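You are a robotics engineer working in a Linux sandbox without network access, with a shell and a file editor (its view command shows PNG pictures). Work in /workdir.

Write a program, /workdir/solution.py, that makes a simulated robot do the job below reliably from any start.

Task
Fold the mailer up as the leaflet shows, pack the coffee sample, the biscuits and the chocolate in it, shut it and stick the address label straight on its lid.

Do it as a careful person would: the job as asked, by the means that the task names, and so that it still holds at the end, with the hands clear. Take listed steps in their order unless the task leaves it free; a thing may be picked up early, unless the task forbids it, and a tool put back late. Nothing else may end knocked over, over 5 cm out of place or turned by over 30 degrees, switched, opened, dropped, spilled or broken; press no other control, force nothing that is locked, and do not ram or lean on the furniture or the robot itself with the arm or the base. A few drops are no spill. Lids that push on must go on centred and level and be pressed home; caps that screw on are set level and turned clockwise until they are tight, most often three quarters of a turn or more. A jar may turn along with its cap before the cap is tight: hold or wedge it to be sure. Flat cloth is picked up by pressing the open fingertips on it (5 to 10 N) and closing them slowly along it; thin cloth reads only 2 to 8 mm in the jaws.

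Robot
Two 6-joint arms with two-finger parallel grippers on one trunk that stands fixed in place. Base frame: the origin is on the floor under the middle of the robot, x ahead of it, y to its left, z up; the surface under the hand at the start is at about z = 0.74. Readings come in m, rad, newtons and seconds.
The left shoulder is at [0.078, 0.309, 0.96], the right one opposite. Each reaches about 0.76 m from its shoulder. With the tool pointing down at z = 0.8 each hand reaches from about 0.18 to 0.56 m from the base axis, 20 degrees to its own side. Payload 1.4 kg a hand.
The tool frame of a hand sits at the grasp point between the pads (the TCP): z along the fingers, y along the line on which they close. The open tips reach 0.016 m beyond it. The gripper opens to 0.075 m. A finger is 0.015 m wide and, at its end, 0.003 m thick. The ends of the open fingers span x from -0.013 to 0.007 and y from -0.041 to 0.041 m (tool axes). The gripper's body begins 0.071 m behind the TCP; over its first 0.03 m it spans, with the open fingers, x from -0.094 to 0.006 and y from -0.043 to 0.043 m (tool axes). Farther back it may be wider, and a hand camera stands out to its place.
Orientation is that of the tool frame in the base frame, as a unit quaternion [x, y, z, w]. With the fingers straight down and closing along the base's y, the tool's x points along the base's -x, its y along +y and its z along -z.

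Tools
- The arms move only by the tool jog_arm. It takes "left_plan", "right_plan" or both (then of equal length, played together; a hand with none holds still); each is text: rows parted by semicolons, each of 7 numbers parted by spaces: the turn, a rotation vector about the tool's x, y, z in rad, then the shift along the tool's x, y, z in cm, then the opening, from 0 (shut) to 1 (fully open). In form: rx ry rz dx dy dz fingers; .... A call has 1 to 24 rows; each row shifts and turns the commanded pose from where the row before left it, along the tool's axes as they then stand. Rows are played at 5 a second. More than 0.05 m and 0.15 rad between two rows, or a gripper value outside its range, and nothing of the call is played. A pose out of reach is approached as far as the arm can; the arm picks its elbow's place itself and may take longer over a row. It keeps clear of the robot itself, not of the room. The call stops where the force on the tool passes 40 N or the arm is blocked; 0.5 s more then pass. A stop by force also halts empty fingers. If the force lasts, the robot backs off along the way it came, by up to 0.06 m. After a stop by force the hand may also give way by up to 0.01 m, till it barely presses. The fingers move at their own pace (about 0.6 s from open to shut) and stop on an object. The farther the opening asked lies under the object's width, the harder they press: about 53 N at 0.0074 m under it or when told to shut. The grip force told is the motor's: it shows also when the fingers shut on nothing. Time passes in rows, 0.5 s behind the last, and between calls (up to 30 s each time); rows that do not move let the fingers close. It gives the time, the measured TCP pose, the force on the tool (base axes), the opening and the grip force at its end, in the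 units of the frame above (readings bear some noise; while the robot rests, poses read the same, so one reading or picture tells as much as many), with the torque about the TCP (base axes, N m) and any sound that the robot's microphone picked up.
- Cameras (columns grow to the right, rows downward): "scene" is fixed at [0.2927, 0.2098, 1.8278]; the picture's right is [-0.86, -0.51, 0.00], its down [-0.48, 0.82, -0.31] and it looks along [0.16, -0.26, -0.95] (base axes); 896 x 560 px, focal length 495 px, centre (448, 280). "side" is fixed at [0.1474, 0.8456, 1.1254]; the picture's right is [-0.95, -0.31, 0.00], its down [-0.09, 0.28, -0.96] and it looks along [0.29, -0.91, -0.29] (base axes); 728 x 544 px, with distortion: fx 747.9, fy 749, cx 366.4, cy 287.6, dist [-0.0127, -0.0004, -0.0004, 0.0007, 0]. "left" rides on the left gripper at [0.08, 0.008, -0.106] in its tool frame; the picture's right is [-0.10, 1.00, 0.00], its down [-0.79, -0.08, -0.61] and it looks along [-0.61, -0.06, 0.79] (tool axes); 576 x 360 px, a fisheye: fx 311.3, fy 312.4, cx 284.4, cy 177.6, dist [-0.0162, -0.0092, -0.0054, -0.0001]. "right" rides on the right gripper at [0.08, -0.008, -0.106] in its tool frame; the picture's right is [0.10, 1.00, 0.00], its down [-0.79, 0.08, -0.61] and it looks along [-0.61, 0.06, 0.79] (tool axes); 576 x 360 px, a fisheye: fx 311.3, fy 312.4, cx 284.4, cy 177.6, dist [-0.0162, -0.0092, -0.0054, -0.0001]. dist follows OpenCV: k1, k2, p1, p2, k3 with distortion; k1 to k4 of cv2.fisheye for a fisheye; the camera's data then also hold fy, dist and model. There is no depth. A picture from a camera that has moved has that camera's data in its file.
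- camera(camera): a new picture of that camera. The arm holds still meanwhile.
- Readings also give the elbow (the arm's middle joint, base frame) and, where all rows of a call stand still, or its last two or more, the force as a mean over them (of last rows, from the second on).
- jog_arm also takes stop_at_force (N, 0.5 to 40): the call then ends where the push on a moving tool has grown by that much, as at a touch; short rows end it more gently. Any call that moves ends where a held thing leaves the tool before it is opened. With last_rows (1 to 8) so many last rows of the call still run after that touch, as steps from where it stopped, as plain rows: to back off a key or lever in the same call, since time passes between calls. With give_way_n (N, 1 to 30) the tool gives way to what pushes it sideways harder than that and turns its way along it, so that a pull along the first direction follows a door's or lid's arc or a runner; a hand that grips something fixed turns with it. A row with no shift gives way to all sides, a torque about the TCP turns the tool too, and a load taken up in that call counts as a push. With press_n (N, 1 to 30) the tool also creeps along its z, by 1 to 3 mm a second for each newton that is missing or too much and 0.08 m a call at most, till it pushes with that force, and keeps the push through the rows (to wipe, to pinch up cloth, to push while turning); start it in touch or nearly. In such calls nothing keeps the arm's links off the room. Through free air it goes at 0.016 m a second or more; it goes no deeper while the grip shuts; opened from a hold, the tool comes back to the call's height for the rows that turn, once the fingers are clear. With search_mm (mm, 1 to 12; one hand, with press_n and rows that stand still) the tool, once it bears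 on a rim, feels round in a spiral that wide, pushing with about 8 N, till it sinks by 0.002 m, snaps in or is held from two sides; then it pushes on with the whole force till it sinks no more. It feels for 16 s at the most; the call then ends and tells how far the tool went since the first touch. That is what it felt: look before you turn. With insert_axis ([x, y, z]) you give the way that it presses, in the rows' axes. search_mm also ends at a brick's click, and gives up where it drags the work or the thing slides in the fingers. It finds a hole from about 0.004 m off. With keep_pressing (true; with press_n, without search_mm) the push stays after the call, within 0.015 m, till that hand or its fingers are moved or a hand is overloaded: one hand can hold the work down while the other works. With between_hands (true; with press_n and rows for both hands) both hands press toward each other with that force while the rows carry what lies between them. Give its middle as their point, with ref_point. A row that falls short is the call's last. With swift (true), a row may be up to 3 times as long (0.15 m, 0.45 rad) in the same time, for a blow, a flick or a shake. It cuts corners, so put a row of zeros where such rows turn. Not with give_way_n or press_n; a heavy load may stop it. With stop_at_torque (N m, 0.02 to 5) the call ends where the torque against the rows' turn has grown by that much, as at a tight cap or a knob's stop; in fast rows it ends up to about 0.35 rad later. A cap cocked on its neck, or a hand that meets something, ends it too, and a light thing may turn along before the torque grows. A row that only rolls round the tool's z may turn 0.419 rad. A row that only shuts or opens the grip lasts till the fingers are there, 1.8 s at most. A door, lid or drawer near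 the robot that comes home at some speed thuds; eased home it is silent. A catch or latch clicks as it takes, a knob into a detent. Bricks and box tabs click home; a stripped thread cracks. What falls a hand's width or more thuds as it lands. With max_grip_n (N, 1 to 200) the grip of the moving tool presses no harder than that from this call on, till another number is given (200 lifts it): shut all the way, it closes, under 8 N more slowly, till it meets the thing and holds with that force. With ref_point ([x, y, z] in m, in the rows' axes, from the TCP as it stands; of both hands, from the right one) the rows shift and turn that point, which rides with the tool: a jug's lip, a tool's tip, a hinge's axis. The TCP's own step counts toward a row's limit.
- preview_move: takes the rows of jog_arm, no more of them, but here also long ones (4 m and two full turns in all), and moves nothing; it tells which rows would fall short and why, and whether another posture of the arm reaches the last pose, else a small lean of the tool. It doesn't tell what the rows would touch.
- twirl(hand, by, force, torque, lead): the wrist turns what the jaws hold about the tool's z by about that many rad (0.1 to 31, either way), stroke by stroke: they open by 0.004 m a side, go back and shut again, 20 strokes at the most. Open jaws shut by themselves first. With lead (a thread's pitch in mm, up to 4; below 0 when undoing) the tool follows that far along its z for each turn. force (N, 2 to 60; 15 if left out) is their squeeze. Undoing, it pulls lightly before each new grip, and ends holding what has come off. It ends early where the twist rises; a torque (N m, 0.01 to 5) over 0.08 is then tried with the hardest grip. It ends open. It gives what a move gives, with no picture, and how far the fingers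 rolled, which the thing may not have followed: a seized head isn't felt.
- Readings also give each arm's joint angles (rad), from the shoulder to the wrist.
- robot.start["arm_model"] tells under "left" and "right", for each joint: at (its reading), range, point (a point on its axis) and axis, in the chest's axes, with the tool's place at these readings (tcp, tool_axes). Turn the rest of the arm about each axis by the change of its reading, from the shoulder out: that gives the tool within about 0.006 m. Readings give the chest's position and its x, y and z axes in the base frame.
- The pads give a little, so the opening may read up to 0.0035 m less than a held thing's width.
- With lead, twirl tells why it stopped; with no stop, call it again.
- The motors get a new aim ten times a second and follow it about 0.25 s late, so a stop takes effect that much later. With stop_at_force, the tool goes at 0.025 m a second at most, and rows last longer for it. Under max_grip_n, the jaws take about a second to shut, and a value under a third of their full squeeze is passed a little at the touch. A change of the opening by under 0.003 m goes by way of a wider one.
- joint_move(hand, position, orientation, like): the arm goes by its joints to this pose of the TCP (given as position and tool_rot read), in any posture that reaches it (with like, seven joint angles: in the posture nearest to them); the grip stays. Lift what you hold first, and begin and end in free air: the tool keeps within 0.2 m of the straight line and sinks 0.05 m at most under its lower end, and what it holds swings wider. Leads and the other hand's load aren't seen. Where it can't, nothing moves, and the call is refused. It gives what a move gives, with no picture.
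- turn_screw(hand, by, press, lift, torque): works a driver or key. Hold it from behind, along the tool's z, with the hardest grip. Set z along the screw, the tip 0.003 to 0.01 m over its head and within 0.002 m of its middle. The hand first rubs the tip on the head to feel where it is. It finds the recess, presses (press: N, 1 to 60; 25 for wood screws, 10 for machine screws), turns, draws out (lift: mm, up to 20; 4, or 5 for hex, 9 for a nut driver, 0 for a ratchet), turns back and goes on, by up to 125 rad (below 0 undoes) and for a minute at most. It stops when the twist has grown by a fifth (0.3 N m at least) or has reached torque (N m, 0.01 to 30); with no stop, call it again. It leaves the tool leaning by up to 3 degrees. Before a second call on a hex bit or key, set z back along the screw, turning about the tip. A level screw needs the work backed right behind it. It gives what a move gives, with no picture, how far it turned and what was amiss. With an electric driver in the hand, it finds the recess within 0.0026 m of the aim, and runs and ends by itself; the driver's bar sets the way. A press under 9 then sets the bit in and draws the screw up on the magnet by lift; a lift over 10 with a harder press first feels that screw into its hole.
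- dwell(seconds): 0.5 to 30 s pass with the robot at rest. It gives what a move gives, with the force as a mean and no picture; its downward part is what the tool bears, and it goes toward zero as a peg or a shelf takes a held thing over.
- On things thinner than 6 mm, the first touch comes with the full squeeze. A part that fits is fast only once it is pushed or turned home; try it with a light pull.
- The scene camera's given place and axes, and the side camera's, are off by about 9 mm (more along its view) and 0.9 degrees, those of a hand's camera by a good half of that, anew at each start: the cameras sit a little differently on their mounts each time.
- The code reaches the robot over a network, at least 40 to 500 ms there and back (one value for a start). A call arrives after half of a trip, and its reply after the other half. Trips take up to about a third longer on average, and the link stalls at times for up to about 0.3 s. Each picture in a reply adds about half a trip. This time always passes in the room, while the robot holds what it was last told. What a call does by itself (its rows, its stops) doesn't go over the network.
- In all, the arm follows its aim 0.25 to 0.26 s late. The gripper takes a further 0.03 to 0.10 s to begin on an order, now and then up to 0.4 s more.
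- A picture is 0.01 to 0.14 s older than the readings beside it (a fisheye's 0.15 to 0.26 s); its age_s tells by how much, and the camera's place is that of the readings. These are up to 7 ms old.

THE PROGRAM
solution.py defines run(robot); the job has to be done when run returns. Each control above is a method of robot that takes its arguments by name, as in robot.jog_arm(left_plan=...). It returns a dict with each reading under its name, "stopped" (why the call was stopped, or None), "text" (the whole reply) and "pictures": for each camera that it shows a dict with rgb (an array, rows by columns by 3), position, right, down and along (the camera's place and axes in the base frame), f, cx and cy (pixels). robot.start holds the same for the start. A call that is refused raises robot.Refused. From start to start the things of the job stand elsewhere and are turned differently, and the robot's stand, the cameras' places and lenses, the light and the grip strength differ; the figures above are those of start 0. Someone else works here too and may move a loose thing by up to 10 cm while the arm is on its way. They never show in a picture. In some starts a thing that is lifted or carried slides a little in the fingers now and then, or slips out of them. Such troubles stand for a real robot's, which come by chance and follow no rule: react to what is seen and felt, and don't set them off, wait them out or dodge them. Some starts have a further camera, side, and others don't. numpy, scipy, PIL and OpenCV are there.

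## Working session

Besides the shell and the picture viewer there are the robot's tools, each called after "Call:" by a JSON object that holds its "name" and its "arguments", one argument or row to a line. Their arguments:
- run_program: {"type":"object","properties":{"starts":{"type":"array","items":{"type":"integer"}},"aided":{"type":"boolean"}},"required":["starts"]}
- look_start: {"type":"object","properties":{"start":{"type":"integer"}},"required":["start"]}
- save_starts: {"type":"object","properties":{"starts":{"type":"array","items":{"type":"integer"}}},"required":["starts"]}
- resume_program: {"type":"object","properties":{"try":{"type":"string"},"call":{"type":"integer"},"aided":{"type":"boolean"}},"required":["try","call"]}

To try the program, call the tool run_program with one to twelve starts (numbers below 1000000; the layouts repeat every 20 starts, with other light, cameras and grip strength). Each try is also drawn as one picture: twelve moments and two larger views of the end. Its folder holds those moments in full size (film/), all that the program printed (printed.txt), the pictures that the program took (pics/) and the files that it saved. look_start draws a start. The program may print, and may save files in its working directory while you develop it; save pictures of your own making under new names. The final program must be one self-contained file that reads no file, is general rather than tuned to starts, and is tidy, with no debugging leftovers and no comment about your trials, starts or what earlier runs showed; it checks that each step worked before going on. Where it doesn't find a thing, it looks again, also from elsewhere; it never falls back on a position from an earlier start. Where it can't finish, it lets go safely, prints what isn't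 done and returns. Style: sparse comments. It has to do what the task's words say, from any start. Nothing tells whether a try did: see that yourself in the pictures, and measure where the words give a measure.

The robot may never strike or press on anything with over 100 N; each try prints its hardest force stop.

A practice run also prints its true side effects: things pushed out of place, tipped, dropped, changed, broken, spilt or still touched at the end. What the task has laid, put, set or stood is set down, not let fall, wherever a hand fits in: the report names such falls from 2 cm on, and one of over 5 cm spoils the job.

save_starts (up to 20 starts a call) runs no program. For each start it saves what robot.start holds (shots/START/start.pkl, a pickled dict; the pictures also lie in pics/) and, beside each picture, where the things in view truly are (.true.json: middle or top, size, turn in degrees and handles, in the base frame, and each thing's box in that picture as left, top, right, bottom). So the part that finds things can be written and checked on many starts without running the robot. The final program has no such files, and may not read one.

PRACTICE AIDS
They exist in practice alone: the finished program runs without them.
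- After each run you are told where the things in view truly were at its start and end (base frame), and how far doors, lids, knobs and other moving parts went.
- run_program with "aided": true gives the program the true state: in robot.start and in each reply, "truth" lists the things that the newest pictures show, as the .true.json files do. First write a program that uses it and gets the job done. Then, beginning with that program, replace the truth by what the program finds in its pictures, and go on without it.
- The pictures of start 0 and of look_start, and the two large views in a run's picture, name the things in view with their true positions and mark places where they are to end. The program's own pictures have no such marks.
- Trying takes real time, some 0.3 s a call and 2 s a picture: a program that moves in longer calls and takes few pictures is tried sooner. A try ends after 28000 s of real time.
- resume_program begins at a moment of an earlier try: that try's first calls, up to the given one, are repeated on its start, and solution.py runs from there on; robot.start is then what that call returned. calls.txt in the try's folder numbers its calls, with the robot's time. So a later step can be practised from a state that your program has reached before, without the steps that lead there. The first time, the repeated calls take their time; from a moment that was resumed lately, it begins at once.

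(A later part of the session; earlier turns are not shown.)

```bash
            path += [along(a, force=2) for a in np.linspace(now + 10, to, 9)]
            return [path + [along(a, shown=max(a, 88)) for a in (140, 110, 80)] + [along(80, off=12, height=85, shown=88)]]

        steps = self.work(arm, touches, [(u, -s * v, 0.06) for u in (0.01, 0.025) for v in (0.035, 0.045)], 18)
        self.rig.move({arm: steps[:-4]}, speed=0.07, spin=30)
        self.rig.wait(0.5)
        self.rig.move({arm: steps[-4:]}, speed=0.1, spin=30)
        self.angles[name] = 88.0

    def fold_side(self, place, side):
        """One hand holds the mailer by its far side while the other rolls this side's walls in over the ears."""
        far = opposite(side)
        other = self.rig.arms[far]

        def act():
            if not other.holding and self.rolled(far):
                self.take_side(far, far, place)
                self.rig.move({other: Step(other.goal, -7 * UP)})
            elif not other.holding:
                self.bring(place)
                self.take_side(far, far, None, 87)
            self.observe("back", side)
            if self.roll_of(side)[0] < 35:
                self.raise_side(side)
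                self.observe("back", side)
            if self.roll_of(side)[0] >= 35:
                self.roll_side(side)

        self.until(lambda: self.rolled(side), act, f"the {side} wall is not locked", [side], tries=5)
        self.clear()
        self.observe("back", "front", "lid")

    def roll_of(self, side):
        outer, top, inner = (self.angles[name] for name in side_parts(side))
        return outer, top + inner

    def side_touch(self, side, outer, roll, radius, off, aside, width, finger, force=0.0, give=(10, 12, 0), shift=(0, 0), free=False, lean=20, u=-5):
        """A pad's end (finger 1: the inner one) at a place on a side's inner wall."""
        s, parts = SIDES[side], side_parts(side)
        angles = dict(zip(parts, (outer, min(0.8 * roll, 90), roll - min(0.8 * roll, 90))))
        p, face = (self.on(parts[2], (u, s * (171.3 + radius), z - off), angles) for z in (0, 1))
        swing, inward = rot((1, 0, 0), -s * aside), vec(0, -s, 0)
        turn = swing @ tool(0, lean)
        at = p - (shift[0] * swing @ UP + shift[1] * inward) / 1000
        return self.touch(at, turn, pad(turn, width, finger * inward), width, give, force * unit(face - p), angles=angles, without=() if free else parts)

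    def raise_side(self, side, tilt=12):
        """The other hand tilts the mailer so that a finger gets under this side's edge and can bend it up and over."""
        arm, s, flat = self.rig.arms[side], SIDES[side], self.frame
        other, (start, bent) = self.rig.other(arm), self.roll_of(side)
        pivot, grasp = vec(0, -s * 0.0932, -HALF), inv(flat) @ other.goal
        path, holds = [], []
        for outer, roll, shift, share in ((0, 0, (-12, 18), 1), (0, 0, (28, 16), 1), (0, 0, (28, 0), 1),
                                          (13, 10, (28, -2), 0.5), (31, 10, (28, -2), 0), (max(35, 50 - start), 10, (28, -2), 0)):
            self.frame = flat @ pose(pivot, rot((1, 0, 0), s * share * tilt)) @ pose(-pivot)
            path.append(self.side_touch(side, start + outer, bent + roll, 68, 0, 22 + share * tilt, 0.055, -1, roll / 10, shift=shift, free=shift[1] > 0))
            holds.append((self.frame, Step(self.frame @ grasp, other.push)))
        self.frame = flat
        for outer, roll, aside, force in ((68, 15, 15, 1.5), (80, 15, 10, 1.5), (91, 25, 10, 1.5), (91, 55, 18, 1.5), (91, 88, 22, 1.5),
                                          (88, 60, 18, 0), (70, 48, 14, 0), (50, 40, 12, 0)):
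            path.append(self.side_touch(side, outer, max(roll, bent), 40, 2, aside, 0.045, -1, force))
        path.append(self.side_touch(side, 48, 40, 95, 8, 12, 0.045, -1))
        steps = self.plan(arm, [path], [holds[0][1], holds[-1][1]])
        self.rig.move({other: holds[0][1]}, speed=0.05, spin=12, settle=True)
        try:
            self.frame = holds[0][0]
            self.go(arm, steps[0])
        finally:
            self.frame = flat
        self.rig.move({arm: steps[1:3]}, speed=0.05)
        self.rig.move({arm: steps[3:5], other: [hold for _, hold in holds[3:5]]}, speed=0.05, spin=12)
        self.rig.move({arm: steps[5:-4]}, speed=0.06)
        self.rig.move({arm: steps[-4:]}, speed=0.08)
        self.angles.update(zip(side_parts(side), (50, 44, 2)))

    def roll_side(self, side):
        """One finger rolls the inner wall over while the other backs the outer wall; the palm then seats the tabs."""
        rig, arm, (start, bent) = self.rig, self.rig.arms[side], self.roll_of(side)

        def touches(lean):
            how = dict(finger=1, u=1.2 * lean - 29)
            path = [self.side_touch(side, start, bent, radius, 25, 15, 0.07, free=True, lean=lean, **how) for radius in (85, 42)]
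            for outer, roll, off in ((start + 5, bent, 4.5), (75, bent + 5, 4.5), (91, 60, 3.5), (91, 80, 2), (91, 100, 2)):
                path.append(self.side_touch(side, max(outer, start), max(roll, bent), 45, off, 15, 0.07, force=1.5, give=(6, 6, 0), lean=lean, **how))
            for roll, radius, width, aside in ((115, 47, 0.06, 10), (135, 50, 0.05, 5), (152, 50, 0.038, 0), (168, 48, 0.025, 0), (180, 46, 0.014, 0)):
                late = np.interp(roll, (100, 168), (lean, 40))
                path.append(self.side_touch(side, 90, roll, radius, 2, aside, width, force=2, give=(0, 0, 0), lean=late, **how))
            return path

        steps = self.approach(arm, lambda: map(touches, (36, 30)))
        rig.heard, above = "", steps[-1].pose
        rig.move({arm: steps}, speed=0.05, spin=30)
        for depth, force in ((0.009, 8), (0.012, 12), (0.012, 16)):
            rig.set_width(arm, 0, max_grip_n=200)
            rig.set_width(arm, 0, max_grip_n=4)
            rig.move({arm: [Step(pose(-depth * UP) @ above, -force * UP), pose(-0.009 * UP) @ above]}, speed=0.02)
            st(arm, self.frame, "seat " + str(rig.heard.count("click")))
            if rig.heard.count("click") >= 2:
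                break
        locked = rig.robot is None or "click" in rig.heard
        rig.set_width(arm, 0.03 if locked else 0.07, max_grip_n=200)
        rig.move({arm: pose(0.06 * UP) @ above}, speed=0.1)
        self.angles.update(zip(side_parts(side), ROLLED if locked else (51, 45, 62)))
EOF
cat > src/pack.py <<'EOF'


class Packing(Folding):
    def pack(self, place):
        self.bring(place)
        while len(self.stowed) < len(PACKS):
            for name in PACKS:
                if name not in self.stowed:
                    self.seek_pack(name)
            left = [name for name in PACKS if name not in self.stowed]
            near = sorted(left, key=lambda name: self.pack_range(name, "left"))
            name, hand, drawn = self.choose(Packing.stow, [(n, "left", False) for n in left] + [(near[0], "left", True)] + [(n, "right", False) for n in left])
            self.until(lambda: name in self.stowed, lambda: self.stow_again(name), f"the {name} is not packed", tries=5)

    def pack_range(self, name, hand):
        return np.linalg.norm((self.packs[name][:3, 3] - self.rig.arms[hand].chain.point[0])[:2])

    def seek_pack(self, name):
        if self.rig.robot:
            self.seek(lambda view: self.see_pack(view, name), f"the {name}", self.packs.pop(name, None))

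    def seek(self, see, what, last):
        """Looks for a thing from above, and then with the hands' cameras from several places."""
        if see(self.rig.look()):
            return
        self.clear()
        if see(self.rig.look()):
            return
        for arm in sorted(self.rig.arms.values(), key=lambda a: 0 if last is None else -a.side * last[1, 3]):
            for x, y, toward, lean in ((0.27, 0.4, 10, 0), (0.38, 0.3, 0, 25), (0.32, 0.1, -30, 10), (0.3, 0.5, 30, 10)):
                self.go(arm, Step(pose((x, arm.side * y, 0.99), tool(arm.side * toward, lean)), width=OPEN), settle=False)
                if see(self.rig.look(arm)) or see(self.rig.look()):
                    return
            self.park(arm)
        raise Failed(f"{what} is not to be seen")

    def stow_again(self, name):
        self.seek_pack(name)
        if self.lies_well(name):
            self.stowed.append(name)
        else:
            self.perform(Packing.stow, [(name, hand, drawn) for drawn in (False, True) for hand in HANDS])

    def lies_well(self, name):
        """Whether a pack lies in the mailer, clear of where the lid's flaps will come."""
        return (np.abs(apply(inv(self.frame) @ self.packs[name], corners(PACKS[name]))[:, :2]) < (0.051, 0.069)).all()

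    def approach_pack(self, arm, name, choices, **options):
        def look():
            before = self.packs[name]
            if self.rig.robot and not any(self.see_pack(self.rig.look(eye), name, centre=before[:2, 3], span=(0.13, 0.13)) for eye in (arm, None)):
                raise Failed(f"the {name} is not to be seen")
            return min(distance(before @ pose(0 * UP, rz(a)), self.packs[name]) for a in (0, 180))

        return self.approach(arm, choices, look, **options)

    def draw_pack(self, arm, name):
        """Hooks both fingertips behind a pack that lies too far off and draws it nearer."""
        size, way = PACKS[name], max(self.pack_range(name, arm.name) - 0.46, 0.02)

        def frame():
            T = self.packs[name]
            return T @ pose(size[2] / 2 * UP, rz(90 * np.sign(T[:3, 1] @ (T[:3, 3] - arm.chain.point[0]))))

        def touches(lean, depth):
            behind = size[1] / 2 + depth * np.tan(np.radians(lean))
            path = [(behind + 0.6 * depth, 0.03), (behind + 0.6 * depth, -depth), (behind - way, -depth), (behind - way + 0.008, 0.02)]
            return [self.touch_at(frame(), (x, 0, z), tool(0, lean), tip=(0.0065, 0, 0.016), width=0.05, without=(name,)) for x, z in path]

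        steps = self.approach_pack(arm, name, lambda: itertools.starmap(touches, ((25, 0.009), (35, 0.009), (45, 0.009), (53, 0.007), (55, 0.004))))
        self.rig.move({arm: steps[0]}, speed=0.05, settle=True)
        self.rig.move({arm: steps[1:]}, speed=0.06)
        self.packs[name] = pose(-way * frame()[:3, 0]) @ self.packs[name]

    def stow(self, name, hand, drawn):
        """Takes a pack across its width and lays it on the others in the middle of the mailer."""
        rig, arm, size = self.rig, self.rig.arms[hand], PACKS[name]
        if drawn:
            self.draw_pack(arm, name)

        def touches(frame, web, lean, heights, width, give):
            low = 0.0035 + 0.007 * np.sin(np.radians(lean)) - size[2] / 2
            return [self.touch_at(frame, (low + z) * UP, tool(web, lean), width=width, give=give, without=(name, "floor")) for z in heights]

        def bed():
            return self.frame @ pose((self.bed_height(name) + size[2] / 2 - self.frame[2, 3]) * UP, rz(90))

        def taking(lean):
            return (touches(self.packs[name], web, lean, (0.035, 0), min(size[1] + 0.022, OPEN), (6, 0, 0)) for web in (0, 180))

        def laying(lean):
            return (touches(bed(), web, lean, (TABLE + 0.11 - bed()[2, 3], 0.008, 0), size[1] + 0.012, (4, 0, 4)) for web in (180, 0))

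        def room(job, lean):
            job.plan(arm, taking(lean), supple=1, limit=0.003), job.plan(arm, laying(lean), supple=1, limit=0.005)

        lean, = self.choose(room, ((0,), (15,), (30,)))
        down, = self.approach_pack(arm, name, lambda: taking(lean), supple=1, limit=0.006)
        rig.move({arm: down}, speed=0.06, settle=True)
        try:
            rig.grip(arm, size[1] - 0.005, size[1] + 0.002)
            held = inv(arm.goal) @ self.packs.pop(name)
            arm.load = np.c_[apply(held, [(x * (size[0] / 2 - 0.01), y * (size[1] / 2 - 0.01), 0) for x in (-1, 0, 1) for y in (-1, 1)]), [0.012] * 6]
            rig.move({arm: pose(0.035 * UP) @ arm.goal}, speed=0.08)
            above, *_ = self.plan(arm, laying(lean), supple=1)
            self.go(arm, above.pose)
            self.observe(hands=[hand])
            above, near, down = self.plan(arm, laying(lean), supple=1)
            if rig.robot and arm.width < size[1] - 0.008:
                raise Failed(f"the {name} slipped out")
            self.go(arm, above.pose)
        finally:
            arm.load = arm.load[:0]
        rig.move({arm: [Step(near.pose), Step(down.pose, -2 * UP, speed=0.015)]}, speed=0.07, settle=True)
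        st(arm, self.frame, "laid")
        rig.set_width(arm, down.width)
        rig.move({arm: above}, speed=0.1)
        self.packs[name] = bed()
        if rig.robot is None:
            self.stowed.append(name)
EOF
cat > src/lid.py <<'EOF'


class Closing(Packing):
    def is_shut(self):
        return self.angles["back"] + self.angles["lid"] > 172

    def close(self):
        for side in HANDS:
            name = f"{side} wing"
            self.until(lambda: self.angles[name] > 88, lambda: self.fold_wing(side), f"the {name} is not folded in", [name, "lid", "tuck"], tries=4)
        self.clear()
        self.until(lambda: self.angles["tuck"] > 38, lambda: self.perform(Closing.bend_tuck, zip(HANDS)), "the tuck flap is not bent", ["lid", "tuck"])
        self.until(self.is_shut, lambda: self.perform(Closing.shut_lid, zip(HANDS)), "the lid is not shut", ["lid", "tuck", "back"])
        self.perform(Closing.square_up, zip(HANDS))
        self.clear()
        self.observe("back", "front", "lid")

    def take_tuck(self, arm, bends=(None,)):
        """Pinches the tuck flap from above. Returns the steps that turn it about its crease and back, if that is asked."""
        def touches(aside, to):
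            lid, now = self.angles["lid"], self.angles["tuck"]

            def at(angles, back=0, **options):
                turn = fold({**self.angles, **angles})[NAMES.index("tuck"), :3, :3] @ rot((0, 1, 0), 90) @ tool(-arm.side * 90, aside)
                return self.touch(self.on("tuck", (270, arm.side * 10, 0), angles) - back * turn[:, 2], turn, angles=angles, **options)

            path = [at({}, back, width=0.04) for back in (0.07, 0)]
            if to is None:
                return path
            for share in np.linspace(0, 1, 6):
                angles = {"lid": lid - 8 * share, "tuck": now + share * (to - now)}
                path.append(at(angles, push=-5 * fold({**self.angles, **angles})[NAMES.index("lid"), :3, 0], without=("tuck",)))
            return path + [at({"lid": lid, "tuck": 0.5 * to}, back, without=("tuck",)) for back in (0.07, 0)]

        steps = self.approach(arm, lambda: (touches(aside, to) for to in bends for aside in (35, 45, 55)))
        self.pinch(arm, steps)
        return steps[1:]

    def fold_wing(self, side):
        """While the other hand steadies the lid, one finger swings the wing round toward the second, behind the lid."""
        arm, name, s = self.rig.arms[side], f"{side} wing", SIDES[side]
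        other = self.rig.other(arm)
        if not other.holding:
            self.let_go(arm)
            self.take_tuck(other)
            self.rig.move({other: Step(other.goal, -5 * UP)})
            self.observe("lid")

        def touches(lean):
            now = self.angles[name]
            turn = rot((0, -1, 0), self.angles["back"] + self.angles["lid"] - 90) @ tool(-s * 90, lean)

            def along(a, radius, off, width, force=0.0):
                at, face = (self.on(name, (186, s * (81.5 + radius), z - off), {name: a}) for z in (0, 1))
                return self.touch(at, turn, pad(turn, width, vec(-1, 0, 0)), width, push=force * unit(face - at),
                                  angles={name: a}, without=(name,) * bool(force))

            path = [along(now, radius, 22, 0.05) for radius in (80, 45)]
            for a, radius, off, width in ((10, 45, 5, 0.05), (35, 45, 4, 0.05), (60, 44, 3, 0.05), (85, 40, 2, 0.05),
                                          (110, 35, 2, 0.042), (135, 31, 2, 0.03), (155, 24, 2, 0.018), (172, 17, 2, 0.008)):
                if a > now:
                    path.append(along(a, radius, off, width, 2.0 if a < 150 else 0.1))
            return path

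        self.rig.move({arm: self.approach(arm, lambda: map(touches, (60, 54, 66, 48)))}, speed=0.05, spin=30)
        self.rig.set_width(arm, 0.005 if self.angles[name] < 45 else 0)
        st(arm, self.frame, "wing")
        self.rig.move({arm: [Step(pose(-0.008 * self.frame[:3, 0]) @ arm.goal, width=0.04, speed=0.02)]})
        self.rig.move({arm: arm.goal @ pose((0, 0, -0.06))}, speed=0.08)
        self.angles[name] = 96.0

    def bend_tuck(self, hand):
        arm = self.rig.arms[hand]
        steps = self.take_tuck(arm, (95, 85, 75))
        self.rig.move({arm: steps[:-2]}, speed=0.06, spin=30)
        self.rig.wait(2)
        self.rig.move({arm: steps[-1]}, speed=0.06, spin=30)
        self.angles["tuck"] = 1.05 * self.planned[-1].angles["tuck"]
        self.let_go(arm)

    def wall_touches(self, arm, name, stages, aside, lean):
        """Closed fingers outside the front or back wall, at (height, distance, wall angle, force) in turn."""
        s = 1 if name == "back" else -1
        turn = rot((0, s, 0), lean) @ tool(-arm.side * 90, aside)
        return [self.touch(self.on(name, (s * (113 + up), 0, -off), {name: angle}), turn, give=(0, 10, 15), push=(-s * force, 0, 0),
                           without=(name, "lid", "tuck") * (off < 9)) for up, off, angle, force in stages]

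    def shut_lid(self, hand):
        """One finger draws the lid down by its tuck flap and steers that in; the other then presses it home."""
        arm, back = self.rig.arms[hand], self.angles["back"]
        other, upright = self.rig.other(arm), 90 - back

        def touches(aside):
            def on(name, u, off, lid, tuck, lean, width, force):
                angles = {"lid": upright + lid, "tuck": tuck}
                at, face = (self.on(name, (u, 0, z - off), angles) for z in (0, 1))
                turn = rot((0, -1, 0), lean) @ tool(-arm.side * 90, np.interp(lid, (0, 58), (aside, aside / 3)))
                tip = pad(turn, width, vec(-1 if name == "tuck" else 1, 0, 0)) + vec(0.005, 0, 0)
                return self.touch(at, turn, tip, width, push=force * unit(face - at), angles=angles, without=("tuck", "lid") * bool(force))

            start, now = self.angles["lid"] - upright, self.angles["tuck"]
            path = [on("tuck", 283, off, start, now, 0, 0.058, 0) for off in (30, 8)]
            for lid, tuck, off, lean, force in ((10, 54, 3, 0, 0.3), (25, 62, 2, 0, 0.6), (40, 77, 2, 4, 1), (48, 100, 2, 12, 2),
                                                (55, 116, 2, 20, 2.5), (63, 114, 2, 27, 2.5)):
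                path.append(on("tuck", 283, off, max(lid, start), max(tuck, now), lean, 0.058, force))
            for lid, u, lean, width, force in ((68, 195, 20, 0.062, 1), (74, 200, 5, 0.075, 1.5), (82, 206, 0, 0.075, 2), (90, 208, 0, 0.075, 4)):
                path.append(on("lid", u, 1.5, lid, 90, lean, width, force))
            return path + [on("lid", 208, 40, 90, 90, 0, 0.075, 0)]

        steps = self.approach(arm, lambda: map(touches, (30, 40, 48)))
        self.angles.update(self.planned[4].angles)
        stages = (13, 25, back, 0), (-2, 12, back, 0), (-2, 4, back, 0)
        stop = self.plan(other, (self.wall_touches(other, "back", stages, aside, lean) for lean in (20, 12) for aside in (40, 48, 30)), steps[3:])
        self.rig.move({arm: steps[:4]}, speed=0.05, spin=30)
        self.go(other, stop[0], ahead=None)
        self.rig.move({other: stop[1:]}, speed=0.03)
        self.rig.move({arm: steps[4:-1]}, speed=0.04)
        self.rig.move({other: stop[0]})
        self.rig.move({arm: steps[-1]})
        self.angles.update(lid=upright + 92, tuck=80)

    def square_up(self, hand):
        """Squeezes the front and back walls upright against the lid."""
        front = self.rig.arms[hand]
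        back, paths = self.rig.other(front), {}
        for arm, name in ((back, "back"), (front, "front")):
            now = self.angles[name]
            stages = (27, 25, now, 0), (2, 12, now, 0), (2, 4, now, 0), (2, 2, 91, 4), (2, 2, 93, 8)
            choices = (self.wall_touches(arm, name, stages, aside, lean) for lean in (20, 12, 30) for aside in (40, 30, 48, 20))
            paths[arm] = self.plan(arm, choices, paths.get(back, []))
        self.go(back, paths[back][0], ahead=paths[back][1:])
        self.go(front, paths[front][0], ahead=None)
        self.rig.move({arm: steps[1:3] for arm, steps in paths.items()}, speed=0.04)
        self.rig.move({arm: steps[3:] for arm, steps in paths.items()}, speed=0.01)
        self.rig.wait(2)
        self.rig.move({arm: steps[2::-1] for arm, steps in paths.items()}, speed=0.03)
        self.angles.update(front=91, back=89.5, lid=92.5, tuck=87)
EOF
cat > src/label.py <<'EOF'


class Job(Closing):
    def lid_top(self):
        """The frame in the middle of the shut lid, on its face."""
        return self.frame @ fold(self.angles)[NAMES.index("lid")] @ pose((0.187, 0, -HALF), rot((0, 1, 0), 180))

    def label_touch(self, frame, held, rise, angle, back=0.0, width=0.0, without=("lid", "feeder")):
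        """The pinch on the label's near end, with the label bent up from its far edge by an angle."""
        turn, shift = held
        length = LABEL[0] - 0.016
        at = vec(LABEL[0] / 2 - back, 0, rise) + length * vec(-np.cos(np.radians(angle)), 0, np.sin(np.radians(angle)))
        return self.touch_at(frame, at + shift, turn, width=width, without=without)

    def stick_label(self):
        if self.rig.robot:
            last, self.label = self.label, None
            self.seek(self.see_label, "the label", last)
        hands = sorted(HANDS, key=lambda hand: -SIDES[hand] * self.label[1, 3])
        self.perform(Job.transfer_label, ((hand, lean, skew, web) for hand in hands for skew in (0, -12, 12, -24, 24)
                                          for lean in (60, 52, 68) for web in (90, -90)))

    def transfer_label(self, hand, lean, skew, web):
        rig, arm = self.rig, self.rig.arms[hand]
        other, held, slope = rig.other(arm), (tool(skew + web, lean, skew), 0 * UP), 90 - lean

        def taking():
            path = [self.label_touch(self.label, held, 0, 0, back, 0.022, ("feeder",) * (back == 0)) for back in (0.04, 0)]
            return [path + [self.label_touch(self.label, held, rise, angle) for angle, rise in ((12, 0), (25, 0), (40, 0.002), (45, 0.03))]]

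        def look():
            before = self.label
            if rig.robot and not any(self.see_label(rig.look(eye), centre=before[:2, 3], span=(0.13, 0.13)) for eye in (arm, None)):
                raise Failed("the label is not to be seen")
            return distance(before, self.label)

        def laying():
            stages = (slope, 0.05), (slope, 0.012), (slope, 0.003), (15, 0), (8, 0)
            path = [self.label_touch(self.lid_top(), held, rise, angle) for angle, rise in stages]
            return [path + [replace(path[-1], at=path[-1].at - back * path[-1].turn[:, 2], width=0.008) for back in (0, 0.05)]]

        def pressing(lean, toward):
            turn = tool(-other.side * toward, lean)
            return [self.touch_at(self.lid_top(), (0.026, 0, z), turn, give=(10, 15, 25), without=("lid",) * (z < 0.01)) for z in (0.055, 0.005)]

        self.plan(arm, laying())
        steps = self.approach(arm, taking, look)
        rig.move({arm: steps[0]}, speed=0.05, settle=True)
        rig.set_width(arm, 0)
        rig.move({arm: steps[1:]}, speed=0.03)
        steps = self.plan(arm, laying())
        self.go(arm, steps[0], ahead=steps)
        above, down = self.plan(other, (pressing(*way) for way in ((20, 60), (30, 75), (40, 75))), steps)
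        self.go(other, above, ahead=None)
        for _ in range(4):
            rig.move({arm: self.plan(arm, laying())[1]}, speed=0.04, settle=True)
            self.observe(hands=[other.name])
            aim = self.lid_top() @ pose((LABEL[0] / 2, 0, 0.012), rot((0, 1, 0), slope)) @ pose((-LABEL[0] / 2, 0, 0))
            seen = self.see_held_label(aim) if rig.robot else aim
            tool_now = inv(self.lid_top()) @ aim @ inv(seen) @ arm.goal
            miss = distance(seen, aim)
            note("   label miss", (inv(aim) @ seen)[:3, 3] * 1e3, np.degrees(rotvec((inv(aim) @ seen)[:3, :3]))) if rig.robot else None
            nominal = apply(inv(self.lid_top()), self.label_touch(self.lid_top(), (held[0], 0 * UP), 0.012, slope).at)
            held = tool_now[:3, :3], apply(tool_now, TIP) - nominal
            if miss < 0.003:
                break
        steps = self.plan(arm, laying())
        rig.move({arm: steps[1:5]}, speed=0.02, settle=True)
        self.press(other, self.plan(other, (pressing(*way) for way in ((20, 60), (30, 75), (40, 75))), steps)[1], self.lid_top()[2, 3], 5)
        rig.move({arm: steps[5:]}, speed=0.025)
        self.label = self.lid_top()
        self.let_go(other)
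        self.perform(Job.smooth_label, zip((other.name, hand)))

    def see_held_label(self, guess):
        """The label's frame while it hangs in the fingers over the lid; its tilts are taken as planned."""
        view = self.views[1]
        frame, share = fit_solid(view, view.evidence("pale"), guess, LABEL, (30, 20, 12, 6, 4), (0.008, 0.008, 0.003, 0.03, 0.06, 0.15))
        note("   held label", share)
        if share < 0.5:
            raise Failed("the label is not in the fingers")
        seen = inv(self.lid_top()) @ frame
        far, edge = apply(seen, (LABEL[0] / 2, 0, 0)), seen[:3, 1]
        pitch = (inv(self.lid_top()) @ guess)[:3, :3]
        return self.lid_top() @ pose((*far[:2], 0.012), rz(heading(edge) - 90) @ pitch) @ pose((-LABEL[0] / 2, 0, 0))

    def smooth_label(self, hand):
        """Strokes the label down all over while the other hand holds the mailer."""
        arm = self.rig.arms[hand]
        other, s = self.rig.other(arm), arm.side

        def strokes(lean):
            path = [(0.035, 0, 0.03, 0)]
            for k, u in enumerate(np.linspace(0.035, -0.035, 6)):
                v = 0.031 * (-1) ** k
                path += [(u, 0, 0.004, 0)] * (k == 0) + [(u, 0, 0, 4)] * (k == 0) + [(u, v, 0, 4), (u, -v, 0, 4)]
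            path.append((*path[-1][:2], 0.03, 0))
            turn = rot((1, 0, 0), -s * 15) @ tool(0, lean)
            return [self.touch_at(self.lid_top(), at, turn, push=-force * UP, without=("lid",)) for *at, force in path]

        def holding(u, lean):
            turn = tool(s * 75, lean)
            return [self.touch_at(self.lid_top(), (u, -s * 0.068, z), turn, give=(10, 15, 25), without=("lid",) * (z < 0.01)) for z in (0.03, 0.005)]

        steps = self.plan(arm, map(strokes, (5, 12, 20)), [])
        above, down = self.plan(other, (holding(u, lean) for lean in (30, 40) for u in (0, 0.02, -0.02)), steps)
        self.go(arm, steps[0], ahead=steps)
        self.go(other, above, ahead=None)
        self.press(other, down, self.lid_top()[2, 3], 12)
        self.rig.move({arm: steps[1:]}, speed=0.04)
        self.clear()

    def finish(self, place):
        self.bring(place)
        self.close()
        self.stick_label()

    def do_all(self):
        self.survey([self.rig.look(eye) for eye in (None, *self.rig.arms.values())])
        self.fold_up()
        self.perform(Job.pack, zip(self.places(0.345, -0.035, 0)))
        self.perform(Job.finish, zip(self.places(0.36, -0.04, 0)))
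EOF
echo "src/core.py src/model.py src/see.py src/track.py src/rig.py src/space.py src/calib.py src/job.py src/fold.py src/pack.py src/lid.py src/label.py" > src/MODULES
cat > src/devh.py <<'EOF'


import pickle, glob, os, sys, time, traceback
np.set_printoptions(suppress=True, linewidth=220, precision=1)
_dbg = open("dbg.txt", "w"); _t0 = time.time()
VERBOSE = bool(os.environ.get("V")); FAKE = False; TRACE = os.environ.get("V") == "2"
def note(*a):
    print(f"[{Link.n}]", *[("%.2f" % x if isinstance(x, float) else x) for x in a], file=_dbg, flush=True)
def show(option):
    return " ".join("(%.3f %.3f %.0f)" % (*o[:2, 3], heading(o[:3, 0])) if isinstance(o, np.ndarray) else str(o) for o in option)
class Link:
    n = 0; truth = {}; last = None; pics = 0
    def __init__(s, robot): s.r = robot; s.start = robot.start; s.Refused = robot.Refused
    def __getattr__(s, name):
        if name.startswith("__"): raise AttributeError(name)
        def call(**kw):
            r = getattr(s.r, name)(**kw); Link.n += 1
            if name == "preview_move":
                if "every row is in reach" not in r["text"]: note("PREVIEW", r["text"][:200].replace("\n", " | "))
                return r
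            if name == "camera":
                Link.pics += 1; Link.truth.update({x["name"]: x for x in r.get("truth") or []}); return r
            Link.last = r; Link.truth = {}
            if r.get("stopped"): note("STOPPED", r["stopped"][:200])
            for l in r["text"].split("\n"):
                if l.split(":")[0] not in KNOWN and not l.startswith(("left", "right", "chest", "stopped")): note("TEXT", l[:160])
            return r
        return call
KNOWN = {"time_s", "", "stops so far"}
def st(arm, F, label=""):
    if sys._getframe(1).f_locals["self"].rig.robot and not FAKE:
        note("  ", label, arm.name[0], "tip", (apply(inv(F), arm.tip) * 1e3).round(1), "miss", (inv(F)[:3, :3] @ (arm.tip - apply(arm.goal, TIP)) * 1e3).round(1), "w %.1f" % (arm.width * 1e3))
def trace(t, tilt, lack, names):
    if TRACE: note("     key", t.at * 1e3, "tilt", tilt, {n: round(float(l) * 1e3, 1) for n, l in zip(names, lack) if l > 0.0005})
PART = {"front wall": "front", "back wall": "back", "lid": "lid", "tuck flap": "tuck"}
for _s in SIDES: PART.update({f"{_s} outer wall": f"{_s} outer", f"{_s} wall top": f"{_s} top", f"{_s} inner wall": f"{_s} inner", f"{_s} lid wing": f"{_s} wing", f"{_s} front ear": f"{_s} front ear", f"{_s} back ear": f"{_s} back ear"})
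def short(k): return "".join(w[0].upper() if w in SIDES else w[0] if w in ("front", "back") and " " in k else w[:5] for w in k.split())
def true_frame():
    m = Link.truth.get("mailer"); return m and on_table(*m["centre"][:2], m["yaw"] + 90)
def keep(job, name):
    if FAKE or job.rig.robot is None: return
    twin = copy.deepcopy(job, {id(job.rig.robot): None, id(job.views): []}); twin.planned = None
    pickle.dump((Link.n, twin), open(f"ck_{name}.pkl", "wb"), protocol=4); note("CHECKPOINT", name, "t=%.0f real=%.0f pics=%d" % (Link.last["time_s"], time.time() - _t0, Link.pics))
def resume(robot, run, name):
    Link.n, job = pickle.load(open(glob.glob(f"/workdir/runs/{run}*/ck_{name}.pkl")[0], "rb")); job.rig.robot = robot
    for a in job.rig.arms.values() if not FAKE else ():
        old = a.read; a.take(robot.start)
        if gap(old, a.read)[0] > 0.004:
            note("REPLAY OFFSET", a.name, (a.read[:3, 3] - old[:3, 3]) * 1e3)
            a.sent, a.aim = a.read @ inv(old) @ a.sent, a.read @ inv(old) @ a.aim
    return job
USE_TRUTH, SAVE = True, True
_track = Bench.track
def dev_track(self, parts):
    if FAKE: return self.frame, self.angles, 100, 100
    A = {PART[n[7:]]: t["now"] for n, t in Link.truth.items() if "now" in t}
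    F = true_frame(); F = None if F is None else self.off @ F
    if SAVE:
        V = [dict({k: x for k, x in v.__dict__.items() if k not in ("rgb", "red", "yellow", "light", "brown")}, png=cv2.imencode(".png", v.rgb)[1]) for v in self.views]
        pickle.dump((V, self.frame, self.angles, parts, F, A, Link.truth, self.off), open("obs_%04d.pkl" % Link.n, "wb"))
    t0 = time.time(); frame, angles, agree, seen = _track(self, parts)
    names = [n for p in parts for n in shapes(p)[0]]
    err = "" if F is None else "err %s %.1f" % ((frame[:2, 3] - F[:2, 3]) * 1e3, wrap(heading(frame[:3, 0]) - heading(F[:3, 0])))
    off = [k for k in A if k not in names and abs(A[k] - angles[k]) > 5]
    note(" see", show([frame]), err, f"{agree}/{seen}", *[f"{short(k)}={angles[k]:.0f}" + (f"/{A[k]:.0f}" if k in A else "") for k in names + off], *(["tilt", Link.truth["mailer"]["tilt"]] if F is not None and Link.truth["mailer"]["tilt"] else []))
    if USE_TRUTH and F is not None:
        if distance(frame, F) > 0.004: frame = F
        return frame, {**angles, **A}, 100, 100
    return frame, angles, agree, seen
Bench.track = dev_track
_prepare = View.prepare
def dev_prepare(self, balls): self.balls = balls; _prepare(self, balls)
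View.prepare = dev_prepare
def staged(cls, name):
    f = getattr(cls, name)
    def g(self, *a):
        r = f(self, *a)
        if self.rig.robot and sys._getframe(1).f_code.co_name in ("perform", "finish", "main"): keep(self, name + "".join("_" + x for x in a if isinstance(x, str)))
        return r
    g.__name__ = name; setattr(cls, name, g)
for _c, _n in ((Folding, "fold_back_ear"), (Folding, "fold_back"), (Folding, "fold_front"), (Folding, "fold_side"), (Packing, "pack"), (Closing, "bend_tuck"), (Closing, "close"), (Job, "stick_label")): staged(_c, _n)
def begin(robot):
    rig = Rig(robot); job = Job(rig, calibrate(rig)); rig.look()
    F = true_frame(); job.off = np.eye(4) if F is None else job.frame @ inv(F)
    keep(job, "cal"); return job
def run(robot):
    import types
    mod = types.ModuleType("sol"); sys.modules["sol"] = mod
    for k, v in list(globals().items()):
        if isinstance(v, type) and v.__module__ == __name__: v.__module__ = "sol"; setattr(mod, k, v)
    try: main(Link(robot))
    except Exception: note(traceback.format_exc()[-900:]); print("CRASH")
    note("END real=%.0f pics=%d" % (time.time() - _t0, Link.pics))
EOF
cat > src/x2.py <<'EOF'
def main(robot):
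    begin(robot).do_all()
EOF
cat > fake.py <<'EOF'
# kinematic stand-in for the robot, to check plans offline:  python3 fake.py [starts | r]
import sys, pickle, os, json, glob, time, traceback, numpy as np, types
os.environ['OMP_NUM_THREADS']='1'
from scipy.spatial.transform import Rotation as Rot
os.chdir('/workdir/tmp')
sol = types.ModuleType('sol'); sys.modules['sol'] = sol
exec(compile(open('/workdir/solution.py').read(), 'solution.py', 'exec'), sol.__dict__)
class Fake:
    Refused = RuntimeError
    def __init__(s, start):
        s.start = pickle.load(open(f'/workdir/shots/{start}/start.pkl', 'rb')); s.t = 0; s.calls = 0; s.pics = 0; s.truth = {}
        for f in glob.glob(f'/workdir/shots/{start}/pics/*.true.json'):
            j = json.load(open(f))
            for t in (j if isinstance(j, list) else j.get('things', j)): s.truth[t['name']] = t
    def reply(s):
        r = dict(stopped=None, text='click click'); s.calls += 1
        for h in sol.HANDS:
            T = s.rig.arms[h].aim
            r.update({h + '_position': T[:3, 3], h + '_tool_rot': Rot.from_matrix(T[:3, :3]).as_quat(), h + '_grip_width': s.rig.arms[h].grip * .075, h + '_force': np.zeros(3)})
        for a in s.rig.arms.values():
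            if len(a.load): r[a.name + '_grip_width'] = 0.056
        return r
    def jog_arm(s, **kw):
        for h in sol.HANDS:
            if h + '_plan' in kw:
                rows = np.array([r.split() for r in kw[h + '_plan'].split(';')], float)
                if np.linalg.norm(rows[:, :3], axis=1).max() > .15 or np.linalg.norm(rows[:, 3:6], axis=1).max() > 5: print('ROW TOO LONG')
        s.t += len(rows) / 5 + .6
        return s.reply()
    def preview_move(s, **kw): return dict(text='every row is in reach')
    def dwell(s, seconds): s.t += seconds; return s.reply()
sol.FAKE = True
sol.note = lambda *a: print(*[("%.2f" % x if isinstance(x, float) else x) for x in a], flush=True)
def look(self, arm=None): fake.pics += 1
def grip(self, arm, *a): self.set_width(arm, 0)
def see_pack(self, view, name, **kw):
    if name in self.known: self.packs[name] = self.known[name]
    return True
def see_label(self, view, **kw):
    self.label = self.known['label']; self.things["feeder"] = sol.cuboid("feeder", self.label @ sol.pose((0.041, 0, -0.0375)), sol.FEEDER, 0.012); return True
def seek_pack(self, name): pass
def stow_again(self, name):
    if self.lies_well(name): self.stowed.append(name)
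    else: self.perform(sol.Packing.stow, [(name, hand, drawn) for drawn in (False, True) for hand in sol.HANDS])
sol.Rig.look, sol.Rig.grip = look, grip
sol.Bench.see_label, sol.Packing.seek_pack = see_label, seek_pack
sol.Bench.see_pack = lambda *a, **k: True
sol.Job.see_held_label = lambda self, guess: guess
_resume = sol.resume
def resume(robot, run, name):
    job = _resume(robot, run, name); fake.rig = job.rig; job.known = {'label': job.label}; return job
sol.resume = resume
def begin(robot):
    rig = fake.rig = sol.Rig(robot); T = fake.truth
    rig.move({a: sol.Step(sol.parked(a), width=.075) for a in rig.arms.values()})
    job = sol.Job(rig, sol.on_table(*T['mailer']['centre'][:2], T['mailer']['yaw'] + 90))
    v = sol.View(fake.start['pictures']['scene']); v.hand = None; v.prepare(np.zeros((0, 4)))
    job.packs = {n: sol.pose(T[n]['centre'], sol.rz(T[n]['yaw'])) for n in sol.PACKS}
    off = sol.pose((job.packs['chocolate'][:3, 3] - sol.find_pack(v, 'chocolate', .748)[:3, 3]) * (1, 1, 0)); v.T = off @ v.T
    job.known = {'label': sol.pose(T['address label']['centre'], sol.rz(T['address label']['yaw'] + 90))}
    job.survey([v]); job.survey = lambda views: None
    return job
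sol.begin = begin
for n in sys.argv[1:] or [17]:
    fake = Fake(int(n)); t0 = time.time(); print('=== start', n)
    try: sol.main(fake)
    except sol.Failed as e: print('FAILED', e, [f.name for f in traceback.extract_tb(sys.exc_info()[2]) if f.name not in ('g','perform','choose')][2:])
    print('robot time %.0f s, %d calls, %d pics, cpu %.0f s' % (fake.t, fake.calls, fake.pics, time.time() - t0))
EOF
./b.sh x2 && OMP_NUM_THREADS=1 timeout 550 python3 fake.py 17
```

```text
=== start 17
 chose fold_back_ear 0 left left lack 0.0
 chose fold_back 0 (0.341 -0.033 -11) lack 0.0
 chose swing_back_wall 0 left left 50 lack 0.0
 chose swing_back_wall 0 left left 78 lack 0.0
 chose swing_back_wall 0 left left 97 lack 0.0
 chose fold_front 1 (0.375 -0.035 0) left lack 0.4
 chose take_side 0 left left (0.375 -0.035 0) lack 0.0
 chose fold_side 0 (0.335 -0.035 0) right lack 0.0
 chose take_side 0 left left (0.335 -0.035 0) lack 0.0
 chose fold_side 0 (0.335 -0.035 0) left lack 0.0
FAILED the right hand has no room (reach) ['do_all', 'pack', 'stow', 'room', 'plan']
robot time 349 s, 152 calls, 98 pics, cpu 150 s
```

```bash
cd /workdir; ls; wc -l src/*.py; cat src/MODULES; cat b.sh; cat fake.py
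```

```text
__pycache__
b.sh
d.sh
dev.py
fake.py
mont.py
pics
runs
shots
solution.py
src
start0
tmp
    34 src/bot0.py
   118 src/calib.py
   171 src/core.py
    93 src/devh.py
   280 src/fold.py
   249 src/job.py
   122 src/label.py
   137 src/lid.py
   100 src/model.py
   120 src/pack.py
   241 src/rig.py
   212 src/see.py
   183 src/space.py
   103 src/track.py
    22 src/x0.py
    19 src/x1.py
     2 src/x2.py
    27 src/x3.py
    16 src/x4.py
  2249 total
src/core.py src/model.py src/see.py src/track.py src/rig.py src/space.py src/calib.py src/job.py src/fold.py src/pack.py src/lid.py src/label.py
#!/bin/bash
# build a development solution.py from the modules and an experiment
cd /workdir; cat $(cat src/MODULES) src/devh.py src/$1.py > solution.py; python3 -m py_compile solution.py
# kinematic stand-in for the robot, to check plans offline:  python3 fake.py [starts | r]
import sys, pickle, os, json, glob, time, traceback, numpy as np, types
os.environ['OMP_NUM_THREADS']='1'
from scipy.spatial.transform import Rotation as Rot
os.chdir('/workdir/tmp')
sol = types.ModuleType('sol'); sys.modules['sol'] = sol
exec(compile(open('/workdir/solution.py').read(), 'solution.py', 'exec'), sol.__dict__)
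class Fake:
    Refused = RuntimeError
    def __init__(s, start):
        s.start = pickle.load(open(f'/workdir/shots/{start}/start.pkl', 'rb')); s.t = 0; s.calls = 0; s.pics = 0; s.truth = {}
        for f in glob.glob(f'/workdir/shots/{start}/pics/*.true.json'):
            j = json.load(open(f))
            for t in (j if isinstance(j, list) else j.get('things', j)): s.truth[t['name']] = t
    def reply(s):
        r = dict(stopped=None, text='click click'); s.calls += 1
        for h in sol.HANDS:
            T = s.rig.arms[h].aim
            r.update({h + '_position': T[:3, 3], h + '_tool_rot': Rot.from_matrix(T[:3, :3]).as_quat(), h + '_grip_width': s.rig.arms[h].grip * .075, h + '_force': np.zeros(3)})
        for a in s.rig.arms.values():
            if len(a.load): r[a.name + '_grip_width'] = 0.056
        return r
    def jog_arm(s, **kw):
        for h in sol.HANDS:
            if h + '_plan' in kw:
                rows = np.array([r.split() for r in kw[h + '_plan'].split(';')], float)
                if np.linalg.norm(rows[:, :3], axis=1).max() > .15 or np.linalg.norm(rows[:, 3:6], axis=1).max() > 5: print('ROW TOO LONG')
        s.t += len(rows) / 5 + .6
        return s.reply()
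    def preview_move(s, **kw): return dict(text='every row is in reach')
    def dwell(s, seconds): s.t += seconds; return s.reply()
sol.FAKE = True
sol.note = lambda *a: print(*[("%.2f" % x if isinstance(x, float) else x) for x in a], flush=True)
def look(self, arm=None): fake.pics += 1
def grip(self, arm, *a): self.set_width(arm, 0)
def see_pack(self, view, name, **kw):
    if name in self.known: self.packs[name] = self.known[name]
    return True
def see_label(self, view, **kw):
    self.label = self.known['label']; self.things["feeder"] = sol.cuboid("feeder", self.label @ sol.pose((0.041, 0, -0.0375)), sol.FEEDER, 0.012); return True
def seek_pack(self, name): pass
def stow_again(self, name):
    if self.lies_well(name): self.stowed.append(name)
    else: self.perform(sol.Packing.stow, [(name, hand, drawn) for drawn in (False, True) for hand in sol.HANDS])
sol.Rig.look, sol.Rig.grip = look, grip
sol.Bench.see_label, sol.Packing.seek_pack = see_label, seek_pack
sol.Bench.see_pack = lambda *a, **k: True
sol.Job.see_held_label = lambda self, guess: guess
_resume = sol.resume
def resume(robot, run, name):
    job = _resume(robot, run, name); fake.rig = job.rig; job.known = {'label': job.label}; return job
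sol.resume = resume
def begin(robot):
    rig = fake.rig = sol.Rig(robot); T = fake.truth
    rig.move({a: sol.Step(sol.parked(a), width=.075) for a in rig.arms.values()})
    job = sol.Job(rig, sol.on_table(*T['mailer']['centre'][:2], T['mailer']['yaw'] + 90))
    v = sol.View(fake.start['pictures']['scene']); v.hand = None; v.prepare(np.zeros((0, 4)))
    job.packs = {n: sol.pose(T[n]['centre'], sol.rz(T[n]['yaw'])) for n in sol.PACKS}
    off = sol.pose((job.packs['chocolate'][:3, 3] - sol.find_pack(v, 'chocolate', .748)[:3, 3]) * (1, 1, 0)); v.T = off @ v.T
    job.known = {'label': sol.pose(T['address label']['centre'], sol.rz(T['address label']['yaw'] + 90))}
    job.survey([v]); job.survey = lambda views: None
    return job
sol.begin = begin
for n in sys.argv[1:] or [17]:
    fake = Fake(int(n)); t0 = time.time(); print('=== start', n)
    try: sol.main(fake)
    except sol.Failed as e: print('FAILED', e, [f.name for f in traceback.extract_tb(sys.exc_info()[2]) if f.name not in ('g','perform','choose')][2:])
    print('robot time %.0f s, %d calls, %d pics, cpu %.0f s' % (fake.t, fake.calls, fake.pics, time.time() - t0))
```

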